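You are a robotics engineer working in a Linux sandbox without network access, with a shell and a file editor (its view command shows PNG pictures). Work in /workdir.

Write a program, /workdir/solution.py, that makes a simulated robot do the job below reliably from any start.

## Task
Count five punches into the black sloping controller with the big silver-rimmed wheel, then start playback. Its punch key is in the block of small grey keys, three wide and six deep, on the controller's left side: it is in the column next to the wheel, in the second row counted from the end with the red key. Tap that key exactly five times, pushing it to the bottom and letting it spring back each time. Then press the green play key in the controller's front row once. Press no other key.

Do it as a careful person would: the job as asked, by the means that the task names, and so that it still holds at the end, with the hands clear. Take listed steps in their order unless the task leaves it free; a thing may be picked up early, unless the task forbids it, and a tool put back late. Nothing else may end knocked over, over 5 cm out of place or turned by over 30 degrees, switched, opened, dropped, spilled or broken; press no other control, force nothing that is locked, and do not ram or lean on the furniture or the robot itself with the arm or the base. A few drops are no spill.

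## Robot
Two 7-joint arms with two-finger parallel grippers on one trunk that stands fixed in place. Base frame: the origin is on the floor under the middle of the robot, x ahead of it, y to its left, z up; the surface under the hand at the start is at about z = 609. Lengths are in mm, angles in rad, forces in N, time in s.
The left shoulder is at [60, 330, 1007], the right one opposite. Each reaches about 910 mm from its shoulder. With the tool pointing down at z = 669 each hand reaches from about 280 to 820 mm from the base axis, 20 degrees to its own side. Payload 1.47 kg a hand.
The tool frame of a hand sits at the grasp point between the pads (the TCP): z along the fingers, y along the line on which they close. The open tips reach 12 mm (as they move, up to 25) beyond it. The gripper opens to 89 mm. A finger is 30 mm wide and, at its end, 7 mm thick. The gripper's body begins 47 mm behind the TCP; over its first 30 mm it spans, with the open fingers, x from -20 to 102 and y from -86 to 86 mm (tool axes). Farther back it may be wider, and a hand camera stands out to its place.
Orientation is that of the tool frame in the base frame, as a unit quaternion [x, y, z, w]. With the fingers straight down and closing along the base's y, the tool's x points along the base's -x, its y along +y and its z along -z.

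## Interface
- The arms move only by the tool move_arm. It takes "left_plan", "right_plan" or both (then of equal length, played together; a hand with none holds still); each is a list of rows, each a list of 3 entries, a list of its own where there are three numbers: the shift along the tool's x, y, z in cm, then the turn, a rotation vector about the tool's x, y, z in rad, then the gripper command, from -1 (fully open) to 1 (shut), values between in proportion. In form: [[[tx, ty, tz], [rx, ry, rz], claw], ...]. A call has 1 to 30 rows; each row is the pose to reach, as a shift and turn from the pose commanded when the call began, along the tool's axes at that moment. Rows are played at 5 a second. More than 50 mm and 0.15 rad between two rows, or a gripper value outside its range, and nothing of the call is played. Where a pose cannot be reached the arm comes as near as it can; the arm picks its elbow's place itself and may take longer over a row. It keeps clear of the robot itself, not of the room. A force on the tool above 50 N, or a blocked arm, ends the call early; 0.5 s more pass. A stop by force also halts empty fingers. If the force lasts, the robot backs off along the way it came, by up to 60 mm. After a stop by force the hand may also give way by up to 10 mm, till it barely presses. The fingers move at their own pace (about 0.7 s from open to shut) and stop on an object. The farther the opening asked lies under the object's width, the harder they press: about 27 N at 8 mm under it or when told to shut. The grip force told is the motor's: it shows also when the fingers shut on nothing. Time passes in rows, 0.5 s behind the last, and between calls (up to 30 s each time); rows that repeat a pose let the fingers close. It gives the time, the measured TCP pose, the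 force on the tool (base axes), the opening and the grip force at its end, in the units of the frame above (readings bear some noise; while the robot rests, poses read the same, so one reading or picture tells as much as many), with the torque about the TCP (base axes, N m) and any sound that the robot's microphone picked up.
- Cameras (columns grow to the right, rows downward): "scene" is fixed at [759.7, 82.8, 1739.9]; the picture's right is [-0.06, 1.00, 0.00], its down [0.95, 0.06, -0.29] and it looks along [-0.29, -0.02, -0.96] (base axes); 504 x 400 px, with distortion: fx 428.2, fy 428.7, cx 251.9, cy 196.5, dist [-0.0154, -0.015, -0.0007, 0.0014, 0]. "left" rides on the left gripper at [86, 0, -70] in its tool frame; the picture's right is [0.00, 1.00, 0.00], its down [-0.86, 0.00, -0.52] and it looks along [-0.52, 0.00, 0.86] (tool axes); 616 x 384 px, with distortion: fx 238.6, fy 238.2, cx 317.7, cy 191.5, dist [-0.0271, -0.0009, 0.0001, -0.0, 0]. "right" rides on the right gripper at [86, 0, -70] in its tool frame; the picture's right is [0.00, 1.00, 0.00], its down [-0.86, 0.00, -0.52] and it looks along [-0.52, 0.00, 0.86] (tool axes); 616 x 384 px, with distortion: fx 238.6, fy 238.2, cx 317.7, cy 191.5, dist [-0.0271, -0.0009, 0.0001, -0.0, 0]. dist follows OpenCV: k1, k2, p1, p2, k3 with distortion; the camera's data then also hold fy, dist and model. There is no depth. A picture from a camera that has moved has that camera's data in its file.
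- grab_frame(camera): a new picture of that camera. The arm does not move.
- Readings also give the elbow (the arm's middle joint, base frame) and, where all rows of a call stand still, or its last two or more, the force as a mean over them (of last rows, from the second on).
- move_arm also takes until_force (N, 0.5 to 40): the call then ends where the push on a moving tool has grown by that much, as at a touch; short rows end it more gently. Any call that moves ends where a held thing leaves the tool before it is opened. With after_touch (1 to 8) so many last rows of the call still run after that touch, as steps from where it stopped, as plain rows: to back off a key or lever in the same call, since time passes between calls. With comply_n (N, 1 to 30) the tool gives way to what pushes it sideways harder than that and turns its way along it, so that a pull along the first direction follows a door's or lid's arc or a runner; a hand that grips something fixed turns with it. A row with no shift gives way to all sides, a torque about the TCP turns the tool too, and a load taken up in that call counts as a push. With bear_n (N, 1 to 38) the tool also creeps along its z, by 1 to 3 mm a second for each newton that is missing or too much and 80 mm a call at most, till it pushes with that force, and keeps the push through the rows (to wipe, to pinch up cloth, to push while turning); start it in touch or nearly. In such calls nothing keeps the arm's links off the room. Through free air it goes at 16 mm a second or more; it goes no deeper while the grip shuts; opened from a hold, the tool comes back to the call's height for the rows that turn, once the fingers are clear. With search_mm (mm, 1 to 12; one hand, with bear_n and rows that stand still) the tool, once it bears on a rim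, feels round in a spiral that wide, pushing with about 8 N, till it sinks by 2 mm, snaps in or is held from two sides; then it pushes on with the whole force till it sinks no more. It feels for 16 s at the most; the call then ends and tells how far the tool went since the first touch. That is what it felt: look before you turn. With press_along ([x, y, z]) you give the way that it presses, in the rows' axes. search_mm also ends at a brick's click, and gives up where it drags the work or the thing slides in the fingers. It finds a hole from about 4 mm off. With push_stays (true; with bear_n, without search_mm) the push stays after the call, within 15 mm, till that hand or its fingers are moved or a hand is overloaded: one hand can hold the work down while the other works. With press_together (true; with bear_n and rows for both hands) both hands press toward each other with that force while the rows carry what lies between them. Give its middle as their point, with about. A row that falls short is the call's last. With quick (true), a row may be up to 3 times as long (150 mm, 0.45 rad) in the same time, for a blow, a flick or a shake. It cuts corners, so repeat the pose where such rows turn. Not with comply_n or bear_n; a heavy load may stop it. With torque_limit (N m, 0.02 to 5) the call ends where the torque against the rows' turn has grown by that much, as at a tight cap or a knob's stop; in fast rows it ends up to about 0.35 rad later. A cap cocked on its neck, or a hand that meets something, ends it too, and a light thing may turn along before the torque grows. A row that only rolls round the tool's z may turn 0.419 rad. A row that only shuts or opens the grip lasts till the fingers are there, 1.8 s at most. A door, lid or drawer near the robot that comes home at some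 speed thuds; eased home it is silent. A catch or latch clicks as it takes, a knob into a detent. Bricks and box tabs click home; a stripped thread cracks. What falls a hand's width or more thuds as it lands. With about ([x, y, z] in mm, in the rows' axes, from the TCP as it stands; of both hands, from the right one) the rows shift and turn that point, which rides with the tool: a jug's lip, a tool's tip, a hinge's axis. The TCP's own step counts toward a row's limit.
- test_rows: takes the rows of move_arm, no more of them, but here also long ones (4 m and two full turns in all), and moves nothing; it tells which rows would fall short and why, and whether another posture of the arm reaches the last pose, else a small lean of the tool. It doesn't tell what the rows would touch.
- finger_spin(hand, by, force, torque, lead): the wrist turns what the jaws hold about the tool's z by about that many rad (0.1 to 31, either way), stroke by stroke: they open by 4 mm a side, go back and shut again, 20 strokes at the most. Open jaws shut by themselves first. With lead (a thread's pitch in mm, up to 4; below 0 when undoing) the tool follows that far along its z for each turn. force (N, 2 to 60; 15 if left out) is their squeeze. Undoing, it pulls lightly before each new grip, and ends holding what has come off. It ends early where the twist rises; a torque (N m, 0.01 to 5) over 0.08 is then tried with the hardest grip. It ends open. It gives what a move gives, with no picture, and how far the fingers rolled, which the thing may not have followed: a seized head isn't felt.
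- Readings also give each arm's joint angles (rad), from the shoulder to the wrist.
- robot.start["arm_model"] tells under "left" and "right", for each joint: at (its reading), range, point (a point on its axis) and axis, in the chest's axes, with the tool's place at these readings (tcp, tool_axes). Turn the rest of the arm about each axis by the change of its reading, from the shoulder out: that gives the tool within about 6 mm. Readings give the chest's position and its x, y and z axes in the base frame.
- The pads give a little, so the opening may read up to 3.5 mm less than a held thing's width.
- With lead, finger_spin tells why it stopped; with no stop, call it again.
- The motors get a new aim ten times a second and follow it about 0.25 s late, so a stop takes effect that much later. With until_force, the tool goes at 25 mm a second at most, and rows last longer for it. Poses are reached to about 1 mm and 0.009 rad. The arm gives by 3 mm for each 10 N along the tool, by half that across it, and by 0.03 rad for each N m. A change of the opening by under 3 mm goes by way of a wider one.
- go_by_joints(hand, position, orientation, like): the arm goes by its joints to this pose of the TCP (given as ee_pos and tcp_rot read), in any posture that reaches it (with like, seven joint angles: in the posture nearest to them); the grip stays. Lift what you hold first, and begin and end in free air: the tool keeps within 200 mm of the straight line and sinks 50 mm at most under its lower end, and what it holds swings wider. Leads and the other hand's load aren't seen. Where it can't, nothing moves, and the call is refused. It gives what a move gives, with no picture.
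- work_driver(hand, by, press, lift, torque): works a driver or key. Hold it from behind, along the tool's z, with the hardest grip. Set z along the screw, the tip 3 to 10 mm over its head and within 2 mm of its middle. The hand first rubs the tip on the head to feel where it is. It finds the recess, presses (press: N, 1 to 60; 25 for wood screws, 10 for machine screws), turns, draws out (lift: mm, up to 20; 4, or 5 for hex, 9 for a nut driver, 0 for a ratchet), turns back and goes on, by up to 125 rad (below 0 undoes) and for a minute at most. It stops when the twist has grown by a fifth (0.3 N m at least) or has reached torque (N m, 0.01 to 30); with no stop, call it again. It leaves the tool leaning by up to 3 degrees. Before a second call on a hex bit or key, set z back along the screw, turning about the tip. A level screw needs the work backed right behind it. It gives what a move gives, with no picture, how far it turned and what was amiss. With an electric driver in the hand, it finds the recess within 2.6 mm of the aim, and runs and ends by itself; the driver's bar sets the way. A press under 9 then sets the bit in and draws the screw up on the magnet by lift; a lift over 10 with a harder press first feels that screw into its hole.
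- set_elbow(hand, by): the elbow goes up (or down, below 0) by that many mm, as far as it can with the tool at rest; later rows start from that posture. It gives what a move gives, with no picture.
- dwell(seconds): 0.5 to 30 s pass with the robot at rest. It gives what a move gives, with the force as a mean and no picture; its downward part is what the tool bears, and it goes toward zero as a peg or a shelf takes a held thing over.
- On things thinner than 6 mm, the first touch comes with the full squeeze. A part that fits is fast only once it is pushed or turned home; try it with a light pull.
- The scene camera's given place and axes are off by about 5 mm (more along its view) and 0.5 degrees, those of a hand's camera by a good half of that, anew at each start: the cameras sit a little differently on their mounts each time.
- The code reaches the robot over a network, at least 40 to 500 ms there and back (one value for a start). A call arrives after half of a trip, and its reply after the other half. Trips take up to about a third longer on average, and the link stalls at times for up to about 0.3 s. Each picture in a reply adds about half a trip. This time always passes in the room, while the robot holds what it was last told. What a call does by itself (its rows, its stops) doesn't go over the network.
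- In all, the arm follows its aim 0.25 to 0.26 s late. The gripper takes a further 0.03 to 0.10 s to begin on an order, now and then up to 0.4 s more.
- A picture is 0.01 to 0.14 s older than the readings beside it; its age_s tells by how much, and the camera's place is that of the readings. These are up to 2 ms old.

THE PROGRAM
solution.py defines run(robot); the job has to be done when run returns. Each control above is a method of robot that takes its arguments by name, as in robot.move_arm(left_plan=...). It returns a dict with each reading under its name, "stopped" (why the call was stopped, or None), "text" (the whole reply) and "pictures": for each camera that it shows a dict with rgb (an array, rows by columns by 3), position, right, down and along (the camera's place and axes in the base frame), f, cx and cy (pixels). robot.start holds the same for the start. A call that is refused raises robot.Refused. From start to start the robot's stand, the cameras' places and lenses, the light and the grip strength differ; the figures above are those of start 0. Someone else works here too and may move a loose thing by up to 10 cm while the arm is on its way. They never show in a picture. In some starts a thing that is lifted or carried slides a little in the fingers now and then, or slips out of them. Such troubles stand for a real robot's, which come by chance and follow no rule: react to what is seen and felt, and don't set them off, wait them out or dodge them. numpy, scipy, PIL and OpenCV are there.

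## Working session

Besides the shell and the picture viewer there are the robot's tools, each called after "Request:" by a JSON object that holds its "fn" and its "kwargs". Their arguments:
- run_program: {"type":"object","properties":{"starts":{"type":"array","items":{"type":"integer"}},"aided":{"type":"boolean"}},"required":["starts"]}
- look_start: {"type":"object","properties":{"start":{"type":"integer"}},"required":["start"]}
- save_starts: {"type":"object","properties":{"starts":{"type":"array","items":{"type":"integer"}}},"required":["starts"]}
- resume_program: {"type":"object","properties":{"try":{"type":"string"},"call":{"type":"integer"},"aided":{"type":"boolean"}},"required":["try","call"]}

Start 0 reads:
time_s: 0.0
left_ee_pos: [409.5, 216.2, 1096.3]
left_tcp_rot: [0.0, 1.0, 0.0, 0.0]
left_wrist_force: [0.6, 0.7, 0.6]
left_wrist_torque: [0.0, -0.01, 0.02]
left_width: 89.0
left_grasp_force: 0.1
left_joint angles: [0.642, -0.386, -0.258, 2.037, -0.096, 1.48, -2.731]
left_elbow: [16.7, 380.6, 1295.6]
right_ee_pos: [410.9, -212.8, 1076.0]
right_tcp_rot: [0.0, 1.0, 0.0, 0.0]
right_wrist_force: [0.4, -0.2, -0.4]
right_wrist_torque: [0.01, 0.02, 0.0]
right_width: 88.7
right_grasp_force: 0.1
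right_joint angles: [1.377, -0.585, -0.782, 2.075, -0.401, 1.511, -2.429]
right_elbow: [70.4, -465.9, 1272.6]
chest position: [0.0, 0.1, 1007.1]
chest axes: [[1.0, -0.0002, 0.0], [0.0002, 1.0, 0.0], [0.0, 0.0, 1.0]]
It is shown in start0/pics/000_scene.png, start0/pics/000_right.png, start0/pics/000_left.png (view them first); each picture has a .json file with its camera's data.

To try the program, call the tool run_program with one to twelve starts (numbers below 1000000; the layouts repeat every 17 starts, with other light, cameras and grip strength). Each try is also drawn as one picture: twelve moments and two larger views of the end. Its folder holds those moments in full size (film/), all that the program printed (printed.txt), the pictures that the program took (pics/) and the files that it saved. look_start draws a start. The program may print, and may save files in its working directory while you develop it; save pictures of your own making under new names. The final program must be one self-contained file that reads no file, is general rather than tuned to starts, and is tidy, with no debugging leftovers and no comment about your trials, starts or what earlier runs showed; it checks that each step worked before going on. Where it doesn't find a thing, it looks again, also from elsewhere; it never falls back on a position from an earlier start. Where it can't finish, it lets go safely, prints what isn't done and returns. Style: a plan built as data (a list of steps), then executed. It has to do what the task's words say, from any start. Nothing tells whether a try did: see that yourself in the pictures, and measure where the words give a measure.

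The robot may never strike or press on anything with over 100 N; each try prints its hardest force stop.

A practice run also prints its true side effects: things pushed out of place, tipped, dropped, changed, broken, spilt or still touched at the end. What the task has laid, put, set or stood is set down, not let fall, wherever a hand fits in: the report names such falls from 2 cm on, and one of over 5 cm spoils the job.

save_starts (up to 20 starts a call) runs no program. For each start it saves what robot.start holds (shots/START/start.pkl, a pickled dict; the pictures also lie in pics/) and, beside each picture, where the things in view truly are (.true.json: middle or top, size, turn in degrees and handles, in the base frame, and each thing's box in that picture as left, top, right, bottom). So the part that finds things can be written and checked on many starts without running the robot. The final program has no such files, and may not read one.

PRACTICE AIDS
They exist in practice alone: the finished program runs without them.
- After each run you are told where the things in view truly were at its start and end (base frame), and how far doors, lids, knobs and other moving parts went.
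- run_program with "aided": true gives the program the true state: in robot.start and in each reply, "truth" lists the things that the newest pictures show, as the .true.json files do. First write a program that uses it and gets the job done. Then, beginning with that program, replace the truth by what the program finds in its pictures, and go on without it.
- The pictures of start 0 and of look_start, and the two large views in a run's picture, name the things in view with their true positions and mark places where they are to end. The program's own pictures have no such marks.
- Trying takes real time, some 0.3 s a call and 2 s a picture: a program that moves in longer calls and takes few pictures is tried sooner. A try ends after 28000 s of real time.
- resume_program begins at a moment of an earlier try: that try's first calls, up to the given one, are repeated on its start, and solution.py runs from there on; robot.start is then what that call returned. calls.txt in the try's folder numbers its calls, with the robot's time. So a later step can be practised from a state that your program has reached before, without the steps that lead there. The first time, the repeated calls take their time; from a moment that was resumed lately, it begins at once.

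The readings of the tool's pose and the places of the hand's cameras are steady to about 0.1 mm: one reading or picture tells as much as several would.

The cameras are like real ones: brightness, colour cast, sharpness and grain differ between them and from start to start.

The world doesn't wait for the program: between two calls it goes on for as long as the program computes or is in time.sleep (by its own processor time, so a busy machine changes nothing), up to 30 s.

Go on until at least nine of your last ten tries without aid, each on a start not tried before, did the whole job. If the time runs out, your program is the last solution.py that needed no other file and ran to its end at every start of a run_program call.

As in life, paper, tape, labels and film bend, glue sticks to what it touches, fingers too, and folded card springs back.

```bash
cd /workdir; ls -laR . | head -50; cat start0/pics/*.json
```

```text
.:
total 16
drwxr-xr-x  4 agent agent 4096 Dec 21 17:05 .
drwxr-xr-x 22 root  root  4096 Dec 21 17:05 ..
drwxr-xr-x  2 agent agent 4096 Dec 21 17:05 pics
drwxr-xr-x  3 agent agent 4096 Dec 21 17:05 start0

./pics:
total 8
drwxr-xr-x 2 agent agent 4096 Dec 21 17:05 .
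drwxr-xr-x 4 agent agent 4096 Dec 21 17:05 ..

./start0:
total 12
drwxr-xr-x 3 agent agent 4096 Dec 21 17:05 .
drwxr-xr-x 4 agent agent 4096 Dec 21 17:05 ..
drwxr-xr-x 2 agent agent 4096 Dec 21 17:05 pics

./start0/pics:
total 928
drwxr-xr-x 2 agent agent   4096 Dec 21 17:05 .
drwxr-xr-x 3 agent agent   4096 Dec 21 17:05 ..
-rw-r--r-- 1 agent agent    272 Jan  1  1970 000_left.json
-rw-r--r-- 1 agent agent 309825 Jan  1  1970 000_left.png
-rw-r--r-- 1 agent agent    272 Jan  1  1970 000_right.json
-rw-r--r-- 1 agent agent 319911 Jan  1  1970 000_right.png
-rw-r--r-- 1 agent agent    273 Jan  1  1970 000_scene.json
-rw-r--r-- 1 agent agent 291472 Jan  1  1970 000_scene.png
{"position": [323.2, 216.0, 1166.1], "right": [0.0009, 1.0, -0.0005], "down": [0.8559, -0.0005, 0.5171], "along": [0.5171, -0.0009, -0.8559], "f": 238.6, "cx": 317.7, "cy": 191.5, "fy": 238.2, "dist": [-0.0271, -0.0009, 0.0001, -0.0, 0], "model": "radial", "age_s": 0.115}{"position": [323.7, -212.5, 1145.6], "right": [0.0006, 1.0, -0.0008], "down": [0.8556, -0.0001, 0.5175], "along": [0.5175, -0.001, -0.8556], "f": 238.6, "cx": 317.7, "cy": 191.5, "fy": 238.2, "dist": [-0.0271, -0.0009, 0.0001, -0.0, 0], "model": "radial", "age_s": 0.122}{"position": [759.7, 82.8, 1739.9], "right": [-0.0626, 0.998, 0.0], "down": [0.9547, 0.0599, -0.2914], "along": [-0.2909, -0.0183, -0.9566], "f": 428.2, "cx": 251.9, "cy": 196.5, "fy": 428.7, "dist": [-0.0154, -0.015, -0.0007, 0.0014, 0], "model": "radial", "age_s": 0.101}
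```

View /workdir/start0/pics/000_scene.png

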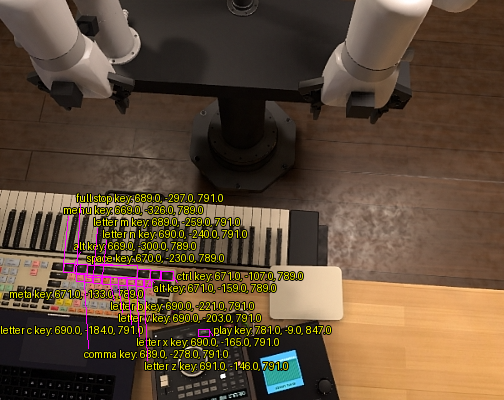

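View /workdir/start0/pics/000_right.png

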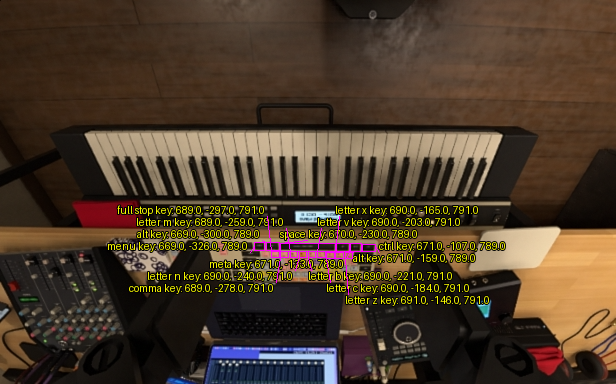

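View /workdir/start0/pics/000_left.png

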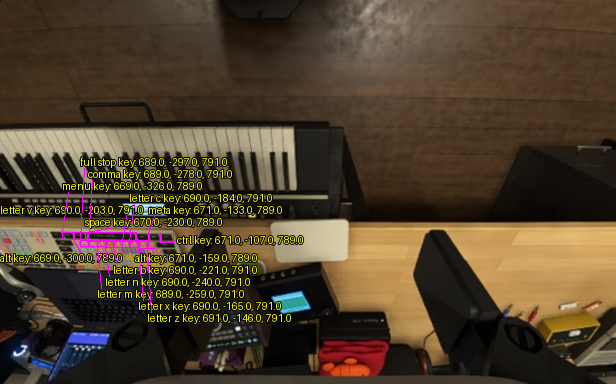

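Request:
{"fn": "save_starts", "kwargs": {"starts": [0,1,2,3,4,5,6,7,8,9,10,11,12,13,14,15,16]}}

```text
shots/0: start.pkl, pics/000_scene.true.json, pics/000_right.true.json, pics/000_left.true.json
shots/1: start.pkl, pics/000_scene.true.json, pics/000_right.true.json, pics/000_left.true.json
shots/2: start.pkl, pics/000_scene.true.json, pics/000_right.true.json, pics/000_left.true.json
shots/3: start.pkl, pics/000_scene.true.json, pics/000_right.true.json, pics/000_left.true.json
shots/4: start.pkl, pics/000_scene.true.json, pics/000_right.true.json, pics/000_left.true.json
shots/5: start.pkl, pics/000_scene.true.json, pics/000_right.true.json, pics/000_left.true.json
shots/6: start.pkl, pics/000_scene.true.json, pics/000_right.true.json, pics/000_left.true.json
shots/7: start.pkl, pics/000_scene.true.json, pics/000_right.true.json, pics/000_left.true.json
shots/8: start.pkl, pics/000_scene.true.json, pics/000_right.true.json, pics/000_left.true.json
shots/9: start.pkl, pics/000_scene.true.json, pics/000_right.true.json, pics/000_left.true.json
shots/10: start.pkl, pics/000_scene.true.json, pics/000_right.true.json, pics/000_left.true.json
shots/11: start.pkl, pics/000_scene.true.json, pics/000_right.true.json, pics/000_left.true.json
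shots/12: start.pkl, pics/000_scene.true.json, pics/000_right.true.json, pics/000_left.true.json
shots/13: start.pkl, pics/000_scene.true.json, pics/000_right.true.json, pics/000_left.true.json
shots/14: start.pkl, pics/000_scene.true.json, pics/000_right.true.json, pics/000_left.true.json
shots/15: start.pkl, pics/000_scene.true.json, pics/000_right.true.json, pics/000_left.true.json
shots/16: start.pkl, pics/000_scene.true.json, pics/000_right.true.json, pics/000_left.true.json
```

```bash
cd /workdir; ls shots/0 shots/0/pics; cat shots/0/pics/000_scene.true.json; echo; cat shots/0/pics/000_left.true.json; echo; python3 -c "
import pickle
d=pickle.load(open('shots/0/start.pkl','rb'))
for k,v in d.items():
    if k=='pictures':
        for c,p in v.items(): print(c,{a:(b if a!='rgb' else b.shape) for a,b in p.items()})
    else: print(k,v)
"; nproc; python3 -c "import cv2,scipy,numpy;print(cv2.__version__,scipy.__version__,numpy.__version__)"; pip list 2>/dev/null
```

```text
shots/0:
pics
start.pkl

shots/0/pics:
000_left.json
000_left.png
000_left.true.json
000_right.json
000_right.png
000_right.true.json
000_scene.json
000_scene.png
000_scene.true.json
{"time_s": 0.0, "things": [{"name": "play key", "centre": [781.0, -9.0, 847.0], "handles": [[781.0, -9.0, 849.0]], "moves": "slides", "axis": [0.32, 0.09, -0.94], "now": -0.0, "shut_open": [0.0, 2.0], "box": [198, 329, 209, 336]}, {"name": "space key", "centre": [670.0, -230.0, 789.0], "handles": [[670.0, -230.0, 790.0]], "moves": "slides", "axis": [0.1, 0.0, -1.0], "now": -0.0, "shut_open": [0.0, 2.0], "box": [87, 265, 137, 277]}, {"name": "alt key", "centre": [671.0, -159.0, 789.0], "handles": [[670.0, -159.0, 790.0]], "moves": "slides", "axis": [0.1, 0.0, -1.0], "now": -0.0, "shut_open": [0.0, 2.0], "box": [137, 269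, 150, 279]}, {"name": "meta key", "centre": [671.0, -133.0, 789.0], "handles": [[671.0, -133.0, 790.0]], "moves": "slides", "axis": [0.1, 0.0, -1.0], "now": -0.0, "shut_open": [0.0, 2.0], "box": [150, 270, 160, 279]}, {"name": "alt key", "centre": [669.0, -300.0, 789.0], "handles": [[669.0, -300.0, 790.0]], "moves": "slides", "axis": [0.1, 0.0, -1.0], "now": -0.0, "shut_open": [0.0, 2.0], "box": [74, 264, 87, 273]}, {"name": "letter b key", "centre": [690.0, -221.0, 791.0], "handles": [[690.0, -221.0, 792.0]], "moves": "slides", "axis": [0.1, 0.0, -1.0], "now": -0.0, "shut_open": [0.0, 2.0], "box": [110, 277, 118, 284]}, {"name": "letter v key", "centre": [690.0, -203.0, 791.0], "handles": [[690.0, -203.0, 792.0]], "moves": "slides", "axis": [0.1, 0.0, -1.0], "now": -0.0, "shut_open": [0.0, 2.0], "box": [118, 278, 126, 285]}, {"name": "letter n key", "centre": [690.0, -240.0, 791.0], "handles": [[689.0, -240.0, 792.0]], "moves": "slides", "axis": [0.1, 0.0, -1.0], "now": -0.0, "shut_open": [0.0, 2.0], "box": [102, 276, 110, 284]}, {"name": "letter c key", "centre": [690.0, -184.0, 791.0], "handles": [[690.0, -184.0, 792.0]], "moves": "slides", "axis": [0.1, 0.0, -1.0], "now": -0.0, "shut_open": [0.0, 2.0], "box": [127, 279, 135, 285]}, {"name": "letter m key", "centre": [689.0, -259.0, 791.0], "handles": [[689.0, -259.0, 792.0]], "moves": "slides", "axis": [0.1, 0.0, -1.0], "now": -0.0, "shut_open": [0.0, 2.0], "box": [93, 275, 101, 283]}, {"name": "ctrl key", "centre": [671.0, -107.0, 789.0], "handles": [[671.0, -107.0, 790.0]], "moves": "slides", "axis": [0.1, 0.0, -1.0], "now": -0.0, "shut_open": [0.0, 2.0], "box": [161, 271, 173, 280]}, {"name": "menu key", "centre": [669.0, -326.0, 789.0], "handles": [[669.0, -326.0, 790.0]], "moves": "slides", "axis": [0.1, 0.0, -1.0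], "now": -0.0, "shut_open": [0.0, 2.0], "box": [63, 263, 74, 272]}, {"name": "letter x key", "centre": [690.0, -165.0, 791.0], "handles": [[690.0, -165.0, 792.0]], "moves": "slides", "axis": [0.1, 0.0, -1.0], "now": -0.0, "shut_open": [0.0, 2.0], "box": [136, 279, 143, 286]}, {"name": "comma key", "centre": [689.0, -278.0, 791.0], "handles": [[689.0, -278.0, 792.0]], "moves": "slides", "axis": [0.1, 0.0, -1.0], "now": -0.0, "shut_open": [0.0, 2.0], "box": [84, 275, 92, 282]}, {"name": "letter z key", "centre": [691.0, -146.0, 791.0], "handles": [[690.0, -146.0, 792.0]], "moves": "slides", "axis": [0.1, 0.0, -1.0], "now": -0.0, "shut_open": [0.0, 2.0], "box": [144, 279, 151, 287]}, {"name": "full stop key", "centre": [689.0, -297.0, 791.0], "handles": [[689.0, -297.0, 792.0]], "moves": "slides", "axis": [0.1, 0.0, -1.0], "now": -0.0, "shut_open": [0.0, 2.0], "box": [76, 274, 84, 281]}]}
{"time_s": 0.0, "things": [{"name": "play key", "centre": [781.0, -9.0, 847.0], "handles": [[781.0, -9.0, 849.0]], "moves": "slides", "axis": [0.32, 0.09, -0.94], "now": -0.0, "shut_open": [0.0, 2.0]}, {"name": "space key", "centre": [670.0, -230.0, 789.0], "handles": [[670.0, -230.0, 790.0]], "moves": "slides", "axis": [0.1, 0.0, -1.0], "now": -0.0, "shut_open": [0.0, 2.0], "box": [85, 232, 136, 240]}, {"name": "alt key", "centre": [671.0, -159.0, 789.0], "handles": [[670.0, -159.0, 790.0]], "moves": "slides", "axis": [0.1, 0.0, -1.0], "now": -0.0, "shut_open": [0.0, 2.0], "box": [135, 233, 149, 240]}, {"name": "meta key", "centre": [671.0, -133.0, 789.0], "handles": [[671.0, -133.0, 790.0]], "moves": "slides", "axis": [0.1, 0.0, -1.0], "now": -0.0, "shut_open": [0.0, 2.0], "box": [148, 233, 161, 241]}, {"name": "alt key", "centre": [669.0, -300.0, 789.0], "handles": [[669.0, -300.0, 790.0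]], "moves": "slides", "axis": [0.1, 0.0, -1.0], "now": -0.0, "shut_open": [0.0, 2.0], "box": [73, 232, 87, 239]}, {"name": "letter b key", "centre": [690.0, -221.0, 791.0], "handles": [[690.0, -221.0, 792.0]], "moves": "slides", "axis": [0.1, 0.0, -1.0], "now": -0.0, "shut_open": [0.0, 2.0], "box": [113, 241, 122, 247]}, {"name": "letter v key", "centre": [690.0, -203.0, 791.0], "handles": [[690.0, -203.0, 792.0]], "moves": "slides", "axis": [0.1, 0.0, -1.0], "now": -0.0, "shut_open": [0.0, 2.0], "box": [122, 241, 130, 247]}, {"name": "letter n key", "centre": [690.0, -240.0, 791.0], "handles": [[689.0, -240.0, 792.0]], "moves": "slides", "axis": [0.1, 0.0, -1.0], "now": -0.0, "shut_open": [0.0, 2.0], "box": [105, 241, 114, 247]}, {"name": "letter c key", "centre": [690.0, -184.0, 791.0], "handles": [[690.0, -184.0, 792.0]], "moves": "slides", "axis": [0.1, 0.0, -1.0], "now": -0.0, "shut_open": [0.0, 2.0], "box": [129, 241, 139, 247]}, {"name": "letter m key", "centre": [689.0, -259.0, 791.0], "handles": [[689.0, -259.0, 792.0]], "moves": "slides", "axis": [0.1, 0.0, -1.0], "now": -0.0, "shut_open": [0.0, 2.0], "box": [97, 241, 106, 246]}, {"name": "ctrl key", "centre": [671.0, -107.0, 789.0], "handles": [[671.0, -107.0, 790.0]], "moves": "slides", "axis": [0.1, 0.0, -1.0], "now": -0.0, "shut_open": [0.0, 2.0], "box": [160, 233, 173, 242]}, {"name": "menu key", "centre": [669.0, -326.0, 789.0], "handles": [[669.0, -326.0, 790.0]], "moves": "slides", "axis": [0.1, 0.0, -1.0], "now": -0.0, "shut_open": [0.0, 2.0], "box": [62, 232, 74, 239]}, {"name": "letter x key", "centre": [690.0, -165.0, 791.0], "handles": [[690.0, -165.0, 792.0]], "moves": "slides", "axis": [0.1, 0.0, -1.0], "now": -0.0, "shut_open": [0.0, 2.0], "box": [138, 241, 148, 248]}, {"name": "comma key", "centre":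 [689.0, -278.0, 791.0], "handles": [[689.0, -278.0, 792.0]], "moves": "slides", "axis": [0.1, 0.0, -1.0], "now": -0.0, "shut_open": [0.0, 2.0], "box": [88, 241, 97, 246]}, {"name": "letter z key", "centre": [691.0, -146.0, 791.0], "handles": [[690.0, -146.0, 792.0]], "moves": "slides", "axis": [0.1, 0.0, -1.0], "now": -0.0, "shut_open": [0.0, 2.0], "box": [147, 241, 155, 248]}, {"name": "full stop key", "centre": [689.0, -297.0, 791.0], "handles": [[689.0, -297.0, 792.0]], "moves": "slides", "axis": [0.1, 0.0, -1.0], "now": -0.0, "shut_open": [0.0, 2.0], "box": [80, 240, 89, 246]}]}
stopped None
text time_s: 0.0
left_ee_pos: [409.5, 216.2, 1096.3]
left_tcp_rot: [0.0, 1.0, 0.0, 0.0]
left_wrist_force: [0.6, 0.7, 0.6]
left_wrist_torque: [0.0, -0.01, 0.02]
left_width: 89.0
left_grasp_force: 0.1
left_joint angles: [0.642, -0.386, -0.258, 2.037, -0.096, 1.48, -2.731]
left_elbow: [16.7, 380.6, 1295.6]
right_ee_pos: [410.9, -212.8, 1076.0]
right_tcp_rot: [0.0, 1.0, 0.0, 0.0]
right_wrist_force: [0.4, -0.2, -0.4]
right_wrist_torque: [0.01, 0.02, 0.0]
right_width: 88.7
right_grasp_force: 0.1
right_joint angles: [1.377, -0.585, -0.782, 2.075, -0.401, 1.511, -2.429]
right_elbow: [70.4, -465.9, 1272.6]
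chest position: [0.0, 0.1, 1007.1]
chest axes: [[1.0, -0.0002, 0.0], [0.0002, 1.0, 0.0], [0.0, 0.0, 1.0]]
time_s 0.0
left_ee_pos [409.5, 216.2, 1096.3]
left_tcp_rot [0.0, 1.0, 0.0, 0.0]
left_wrist_force [0.6, 0.7, 0.6]
left_wrist_torque [0.0, -0.01, 0.02]
left_width 89.0
left_grasp_force 0.1
left_joint angles [0.642, -0.386, -0.258, 2.037, -0.096, 1.48, -2.731]
left_elbow [16.7, 380.6, 1295.6]
right_ee_pos [410.9, -212.8, 1076.0]
right_tcp_rot [0.0, 1.0, 0.0, 0.0]
right_wrist_force [0.4, -0.2, -0.4]
right_wrist_torque [0.01, 0.02, 0.0]
right_width 88.7
right_grasp_force 0.1
right_joint angles [1.377, -0.585, -0.782, 2.075, -0.401, 1.511, -2.429]
right_elbow [70.4, -465.9, 1272.6]
chest position [0.0, 0.1, 1007.1]
chest axes [[1.0, -0.0002, 0.0], [0.0002, 1.0, 0.0], [0.0, 0.0, 1.0]]
scene {'position': array([ 759.7,   82.8, 1739.9]), 'right': array([-0.0626,  0.998 ,  0.    ]), 'down': array([ 0.9547,  0.0599, -0.2914]), 'along': array([-0.2909, -0.0183, -0.9566]), 'f': 428.2, 'cx': 251.9, 'cy': 196.5, 'fy': 428.7, 'dist': array([-0.0154, -0.015 , -0.0007,  0.0014,  0.    ]), 'model': 'radial', 'age_s': 0.101, 'rgb': (400, 504, 3)}
right {'position': array([ 323.7, -212.5, 1145.6]), 'right': array([ 6.e-04,  1.e+00, -8.e-04]), 'down': array([ 8.556e-01, -1.000e-04,  5.175e-01]), 'along': array([ 0.5175, -0.001 , -0.8556]), 'f': 238.6, 'cx': 317.7, 'cy': 191.5, 'fy': 238.2, 'dist': array([-0.0271, -0.0009,  0.0001, -0.    ,  0.    ]), 'model': 'radial', 'age_s': 0.122, 'rgb': (384, 616, 3)}
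left {'position': array([ 323.2,  216. , 1166.1]), 'right': array([ 9.e-04,  1.e+00, -5.e-04]), 'down': array([ 8.559e-01, -5.000e-04,  5.171e-01]), 'along': array([ 0.5171, -0.0009, -0.8559]), 'f': 238.6, 'cx': 317.7, 'cy': 191.5, 'fy': 238.2, 'dist': array([-0.0271, -0.0009,  0.0001, -0.    ,  0.    ]), 'model': 'radial', 'age_s': 0.115, 'rgb': (384, 616, 3)}
arm_model {'left': {'at': [0.64158, -0.38572, -0.25813, 2.03662, -0.09652, 1.47952, -2.73127], 'range': [[-3.05433, 3.05433], [-2.02458, 2.05949], [-3.05433, 3.05433], [-0.05236, 3.15905], [-3.05433, 3.05433], [-1.65806, 3.10669], [-3.05433, 3.05433]], 'point': [[60.0, 330.0, 0.0], [60.0, 330.0, 0.0], [-28.3, 396.0, 271.5], [17.4, 378.6, 290.6], [339.5, 246.5, 336.2], [339.5, 246.5, 336.2], [409.2, 216.1, 239.2]], 'axis': [[0.0, 0.0, -1.0], [0.5985, 0.8011, 0.0], [0.3014, -0.2252, -0.9265], [0.3892, 0.9161, -0.096], [-0.9131, 0.3975, 0.0911], [0.3992, 0.9169, 0.0], [0.0, 0.0, 1.0]], 'slides': [False, False, False, False, False, False, False], 'tcp': [409.2, 216.1, 89.4], 'tool_axes': [[-1.0, 0.0002, 0.0], [0.0002, 1.0, 0.0], [0.0, 0.0, -1.0]]}, 'right': {'at': [1.37741, -0.58434, -0.78208, 2.07432, -0.40055, 1.51076, -2.43037], 'range': [[-3.05433, 3.05433], [-2.02458, 2.05949], [-3.05433, 3.05433], [-0.05236, 3.15905], [-3.05433, 3.05433], [-1.65806, 3.10669], [-3.05433, 3.05433]], 'point': [[60.0, -330.0, 0.0], [60.0, -330.0, 0.0], [28.9, -488.6, 244.4], [71.2, -465.2, 264.9], [353.3, -262.3, 315.7], [353.3, -262.3, 315.7], [410.9, -212.7, 218.8]], 'axis': [[0.0, 0.0, 1.0], [-0.9814, 0.1921, 0.0], [-0.106, -0.5414, 0.8341], [-0.5832, 0.7132, 0.3888], [0.7565, 0.6512, -0.0597], [-0.6524, 0.7579, -0.0005], [0.0006, -0.0002, -1.0]], 'slides': [False, False, False, False, False, False, False], 'tcp': [411.0, -212.8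, 69.0], 'tool_axes': [[-1.0, 0.0005, -0.0006], [0.0005, 1.0, -0.0002], [0.0006, -0.0002, -1.0]]}}
2
4.12.0 1.16.1 2.3.5
```

```bash
cd /workdir; python3 -c "
import json,pickle
for s in range(17):
    d=pickle.load(open(f'shots/{s}/start.pkl','rb'))
    names={}
    for c in ['scene','left','right']:
        for t in json.load(open(f'shots/{s}/pics/000_{c}.true.json'))['things']:
            names[t['name']]=t
    print(s,d['left_ee_pos'],d['right_ee_pos'],d['left_tcp_rot'],d['pictures']['scene']['position'],d['chest position'])
    for n,t in names.items():
        if 'letter' in n or n.split()[0] in('alt','meta','ctrl','menu','comma','full'): continue
        print('    ',n,t['centre'],t.get('axis'))
"
python3 -c "
import cv2,numpy as np
ims=[cv2.imread(f'/workdir/shots/{s}/pics/000_scene.png') for s in range(17)]
for i,im in enumerate(ims): cv2.putText(im,str(i),(5,25),0,0.9,(0,255,255),2)
ims+= [ims[0]*0]*1
a=np.vstack([np.hstack(ims[i*3:i*3+3]) for i in range(3)]);cv2.imwrite('/workdir/pics/m1.png',a)
a=np.vstack([np.hstack(ims[i*3:i*3+3]) for i in range(3,6)]);cv2.imwrite('/workdir/pics/m2.png',a)
"
```

```text
0 [409.5, 216.2, 1096.3] [410.9, -212.8, 1076.0] [0.0, 1.0, 0.0, 0.0] [ 759.7   82.8 1739.9] [0.0, 0.1, 1007.1]
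     play key [781.0, -9.0, 847.0] [0.32, 0.09, -0.94]
     space key [670.0, -230.0, 789.0] [0.1, 0.0, -1.0]
1 [366.4, 138.5, 1081.8] [436.4, -154.3, 1047.3] [0.0, 1.0, 0.0, 0.0] [ 792.9 -144.7 2024.8] [0.1, 0.1, 1007.0]
     play key [731.0, -9.0, 847.0] [0.32, 0.09, -0.94]
     space key [620.0, -230.0, 789.0] [0.1, 0.0, -1.0]
     shift key [641.0, -115.0, 791.0] [0.1, 0.0, -1.0]
2 [425.5, 182.3, 1041.6] [357.4, -160.2, 1128.0] [0.0, 1.0, 0.0, 0.0] [ 841.4  -34.3 1686.4] [0.1, -0.1, 1007.0]
     punch key [763.0, -24.0, 861.0] [0.32, 0.09, -0.94]
     play key [731.0, -59.0, 847.0] [0.32, 0.09, -0.94]
     trackpad [635.0, 149.0, 784.0] None
     c two piano key [488.0, 103.0, 670.0] [0.0, -1.0, 0.0]
     c sharp two piano key [523.0, 91.0, 678.0] [0.0, -1.0, 0.0]
     synth power switch [613.0, 160.0, 702.0] [0.0, 1.0, 0.0]
     d two piano key [487.0, 78.0, 670.0] [0.0, -1.0, 0.0]
     d sharp two piano key [523.0, 64.0, 678.0] [0.0, -1.0, 0.0]
     e two piano key [488.0, 52.0, 670.0] [0.0, -1.0, 0.0]
     record key [717.0, -10.0, 847.0] [0.32, 0.09, -0.94]
     f two piano key [487.0, 33.0, 670.0] [0.0, -1.0, 0.0]
     drop key [740.0, 2.0, 856.0] [0.32, 0.09, -0.94]
     f sharp two piano key [523.0, 22.0, 678.0] [0.0, -1.0, 0.0]
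     pitch wheel [616.0, 101.0, 685.0] [0.0, 1.0, 0.0]
     trim key [755.0, 6.0, 861.0] [0.32, 0.09, -0.94]
     g two piano key [486.0, 8.0, 670.0] [0.0, -1.0, 0.0]
3 [347.7, 180.3, 1149.3] [358.1, -158.4, 1138.4] [0.0, 1.0, 0.0, 0.0] [ 631.9  -20.2 1770.5] [0.1, -0.1, 1007.0]
     play key [781.0, -9.0, 847.0] [0.32, 0.09, -0.94]
4 [368.5, 132.5, 1087.2] [363.9, -144.7, 1102.5] [0.0, 1.0, 0.0, 0.0] [ 628.9 -216.1 1677.7] [0.1, -0.0, 1007.0]
     punch key [764.0, 25.0, 861.0] [0.32, 0.09, -0.94]
     play key [731.0, -9.0, 847.0] [0.32, 0.09, -0.94]
     trackpad [635.0, 199.0, 784.0] None
     space key [620.0, -230.0, 789.0] [0.1, 0.0, -1.0]
     shift key [641.0, -115.0, 791.0] [0.1, 0.0, -1.0]
5 [374.7, 113.9, 1131.3] [398.4, -235.5, 1062.6] [0.0, 1.0, 0.0, 0.0] [ 737.1  -30.4 1720.9] [-0.0, -0.2, 1006.9]
     play key [731.0, -59.0, 847.0] [0.32, 0.09, -0.94]
     space key [620.0, -280.0, 789.0] [0.1, 0.0, -1.0]
     shift key [641.0, -165.0, 791.0] [0.1, 0.0, -1.0]
6 [361.1, 151.2, 1143.9] [358.3, -157.9, 1097.5] [0.0, 1.0, 0.0, 0.0] [ 657.  -129.7 1742.6] [-0.1, -0.0, 1006.9]
     punch key [813.0, 26.0, 861.0] [0.32, 0.09, -0.94]
     play key [781.0, -9.0, 847.0] [0.32, 0.09, -0.94]
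     space key [670.0, -229.0, 789.0] [0.1, 0.0, -1.0]
7 [354.1, 166.9, 1130.3] [371.3, -125.4, 1141.3] [0.0, 1.0, 0.0, 0.0] [ 745.8  108.1 1701.8] [0.1, -0.1, 1007.1]
     punch key [764.0, 25.0, 861.0] [0.32, 0.09, -0.94]
     play key [731.0, -9.0, 847.0] [0.32, 0.09, -0.94]
     shift key [641.0, -115.0, 791.0] [0.1, 0.0, -1.0]
     space key [620.0, -230.0, 789.0] [0.1, 0.0, -1.0]
     trackpad [635.0, 199.0, 784.0] None
8 [364.5, 143.1, 1122.3] [417.1, -201.0, 1054.0] [0.0, 1.0, 0.0, 0.0] [ 747.   -68.9 1714.7] [0.0, 0.1, 1007.1]
     play key [731.0, -59.0, 847.0] [0.32, 0.09, -0.94]
     space key [620.0, -280.0, 789.0] [0.1, 0.0, -1.0]
     shift key [641.0, -165.0, 791.0] [0.1, 0.0, -1.0]
9 [358.9, 156.3, 1148.1] [370.6, -126.2, 1130.6] [0.0, 1.0, 0.0, 0.0] [ 6.4820e+02 -2.0000e-01  1.7515e+03] [-0.1, -0.0, 1007.1]
     play key [781.0, -9.0, 847.0] [0.32, 0.09, -0.94]
10 [441.1, 140.3, 1061.5] [369.0, -131.0, 1074.6] [0.0, 1.0, 0.0, 0.0] [ 717.1  -24.8 1682.5] [0.2, 0.2, 1007.1]
     punch key [764.0, 25.0, 861.0] [0.32, 0.09, -0.94]
     play key [731.0, -9.0, 847.0] [0.32, 0.09, -0.94]
     trackpad [635.0, 199.0, 784.0] None
     record key [717.0, 40.0, 847.0] [0.32, 0.09, -0.94]
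     drop key [740.0, 52.0, 856.0] [0.32, 0.09, -0.94]
     stop key [724.0, 16.0, 847.0] [0.32, 0.09, -0.94]
     replace key [745.0, 37.0, 856.0] [0.32, 0.09, -0.94]
     trim key [755.0, 56.0, 861.0] [0.32, 0.09, -0.94]
     nudge key [759.0, 41.0, 861.0] [0.32, 0.09, -0.94]
     controller shift key [749.0, 21.0, 856.0] [0.32, 0.09, -0.94]
     read key [769.0, 60.0, 867.0] [0.32, 0.09, -0.94]
     c sharp two piano key [523.0, 141.0, 678.0] [0.0, -1.0, 0.0]
     space key [620.0, -230.0, 789.0] [0.1, 0.0, -1.0]
11 [370.4, 127.1, 1083.6] [408.6, -217.6, 1070.6] [0.0, 1.0, 0.0, 0.0] [ 713.9  -44.2 1708.3] [-0.1, -0.1, 1007.0]
     punch key [763.0, -25.0, 861.0] [0.32, 0.09, -0.94]
     play key [731.0, -59.0, 847.0] [0.32, 0.09, -0.94]
     space key [620.0, -280.0, 789.0] [0.1, 0.0, -1.0]
     shift key [641.0, -165.0, 791.0] [0.1, 0.0, -1.0]
12 [438.9, 146.2, 1060.4] [432.3, -165.4, 1051.5] [0.0, 1.0, 0.0, 0.0] [ 869.6  -63.7 1653.5] [-0.1, 0.1, 1007.2]
     punch key [814.0, 25.0, 861.0] [0.32, 0.09, -0.94]
     play key [781.0, -9.0, 847.0] [0.32, 0.09, -0.94]
     space key [670.0, -230.0, 789.0] [0.1, 0.0, -1.0]
     shift key [691.0, -115.0, 791.0] [0.1, 0.0, -1.0]
     trackpad [685.0, 199.0, 784.0] None
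13 [423.9, 186.2, 1061.1] [350.7, -174.7, 1135.7] [0.0, 1.0, 0.0, 0.0] [ 688.9   19.7 1742.5] [0.1, -0.1, 1006.8]
     play key [731.0, -9.0, 847.0] [0.32, 0.09, -0.94]
     trackpad [635.0, 199.0, 784.0] None
     record key [717.0, 40.0, 847.0] [0.32, 0.09, -0.94]
     c two piano key [488.0, 153.0, 670.0] [0.0, -1.0, 0.0]
     c sharp two piano key [523.0, 141.0, 678.0] [0.0, -1.0, 0.0]
     d two piano key [487.0, 128.0, 670.0] [0.0, -1.0, 0.0]
     d sharp two piano key [523.0, 114.0, 678.0] [0.0, -1.0, 0.0]
     e two piano key [488.0, 102.0, 670.0] [0.0, -1.0, 0.0]
     stop key [724.0, 16.0, 847.0] [0.32, 0.09, -0.94]
     synth power switch [613.0, 210.0, 702.0] [0.0, 1.0, 0.0]
     f two piano key [487.0, 83.0, 670.0] [0.0, -1.0, 0.0]
     f sharp two piano key [523.0, 71.0, 678.0] [0.0, -1.0, 0.0]
     g two piano key [486.0, 58.0, 670.0] [0.0, -1.0, 0.0]
     g sharp two piano key [523.0, 45.0, 678.0] [0.0, -1.0, 0.0]
     synth volume slider [623.0, 81.0, 705.0] [0.98, 0.0, 0.2]
     pitch wheel [616.0, 151.0, 685.0] [0.0, 1.0, 0.0]
14 [425.3, 182.7, 1076.3] [407.2, -219.7, 1072.5] [0.0, 1.0, 0.0, 0.0] [ 772.3  -24.  1702.8] [-0.2, -0.0, 1007.1]
     punch key [763.0, -25.0, 861.0] [0.32, 0.09, -0.94]
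     play key [731.0, -59.0, 847.0] [0.32, 0.09, -0.94]
     space key [620.0, -280.0, 789.0] [0.1, 0.0, -1.0]
     trackpad [635.0, 149.0, 784.0] None
     shift key [641.0, -165.0, 791.0] [0.1, 0.0, -1.0]
15 [360.7, 152.2, 1144.1] [349.3, -177.0, 1129.4] [0.0, 1.0, 0.0, 0.0] [ 616.3    5.5 1740.3] [-0.1, 0.1, 1006.8]
     play key [731.0, -9.0, 847.0] [0.32, 0.09, -0.94]
     space key [620.0, -229.0, 789.0] [0.1, 0.0, -1.0]
16 [369.5, 129.3, 1095.6] [410.9, -213.2, 1059.1] [0.0, 1.0, 0.0, 0.0] [ 641.2  -32.  1722.9] [-0.0, 0.0, 1007.1]
     play key [731.0, -59.0, 847.0] [0.32, 0.09, -0.94]
     space key [620.0, -280.0, 789.0] [0.1, 0.0, -1.0]
     shift key [641.0, -165.0, 791.0] [0.1, 0.0, -1.0]
```

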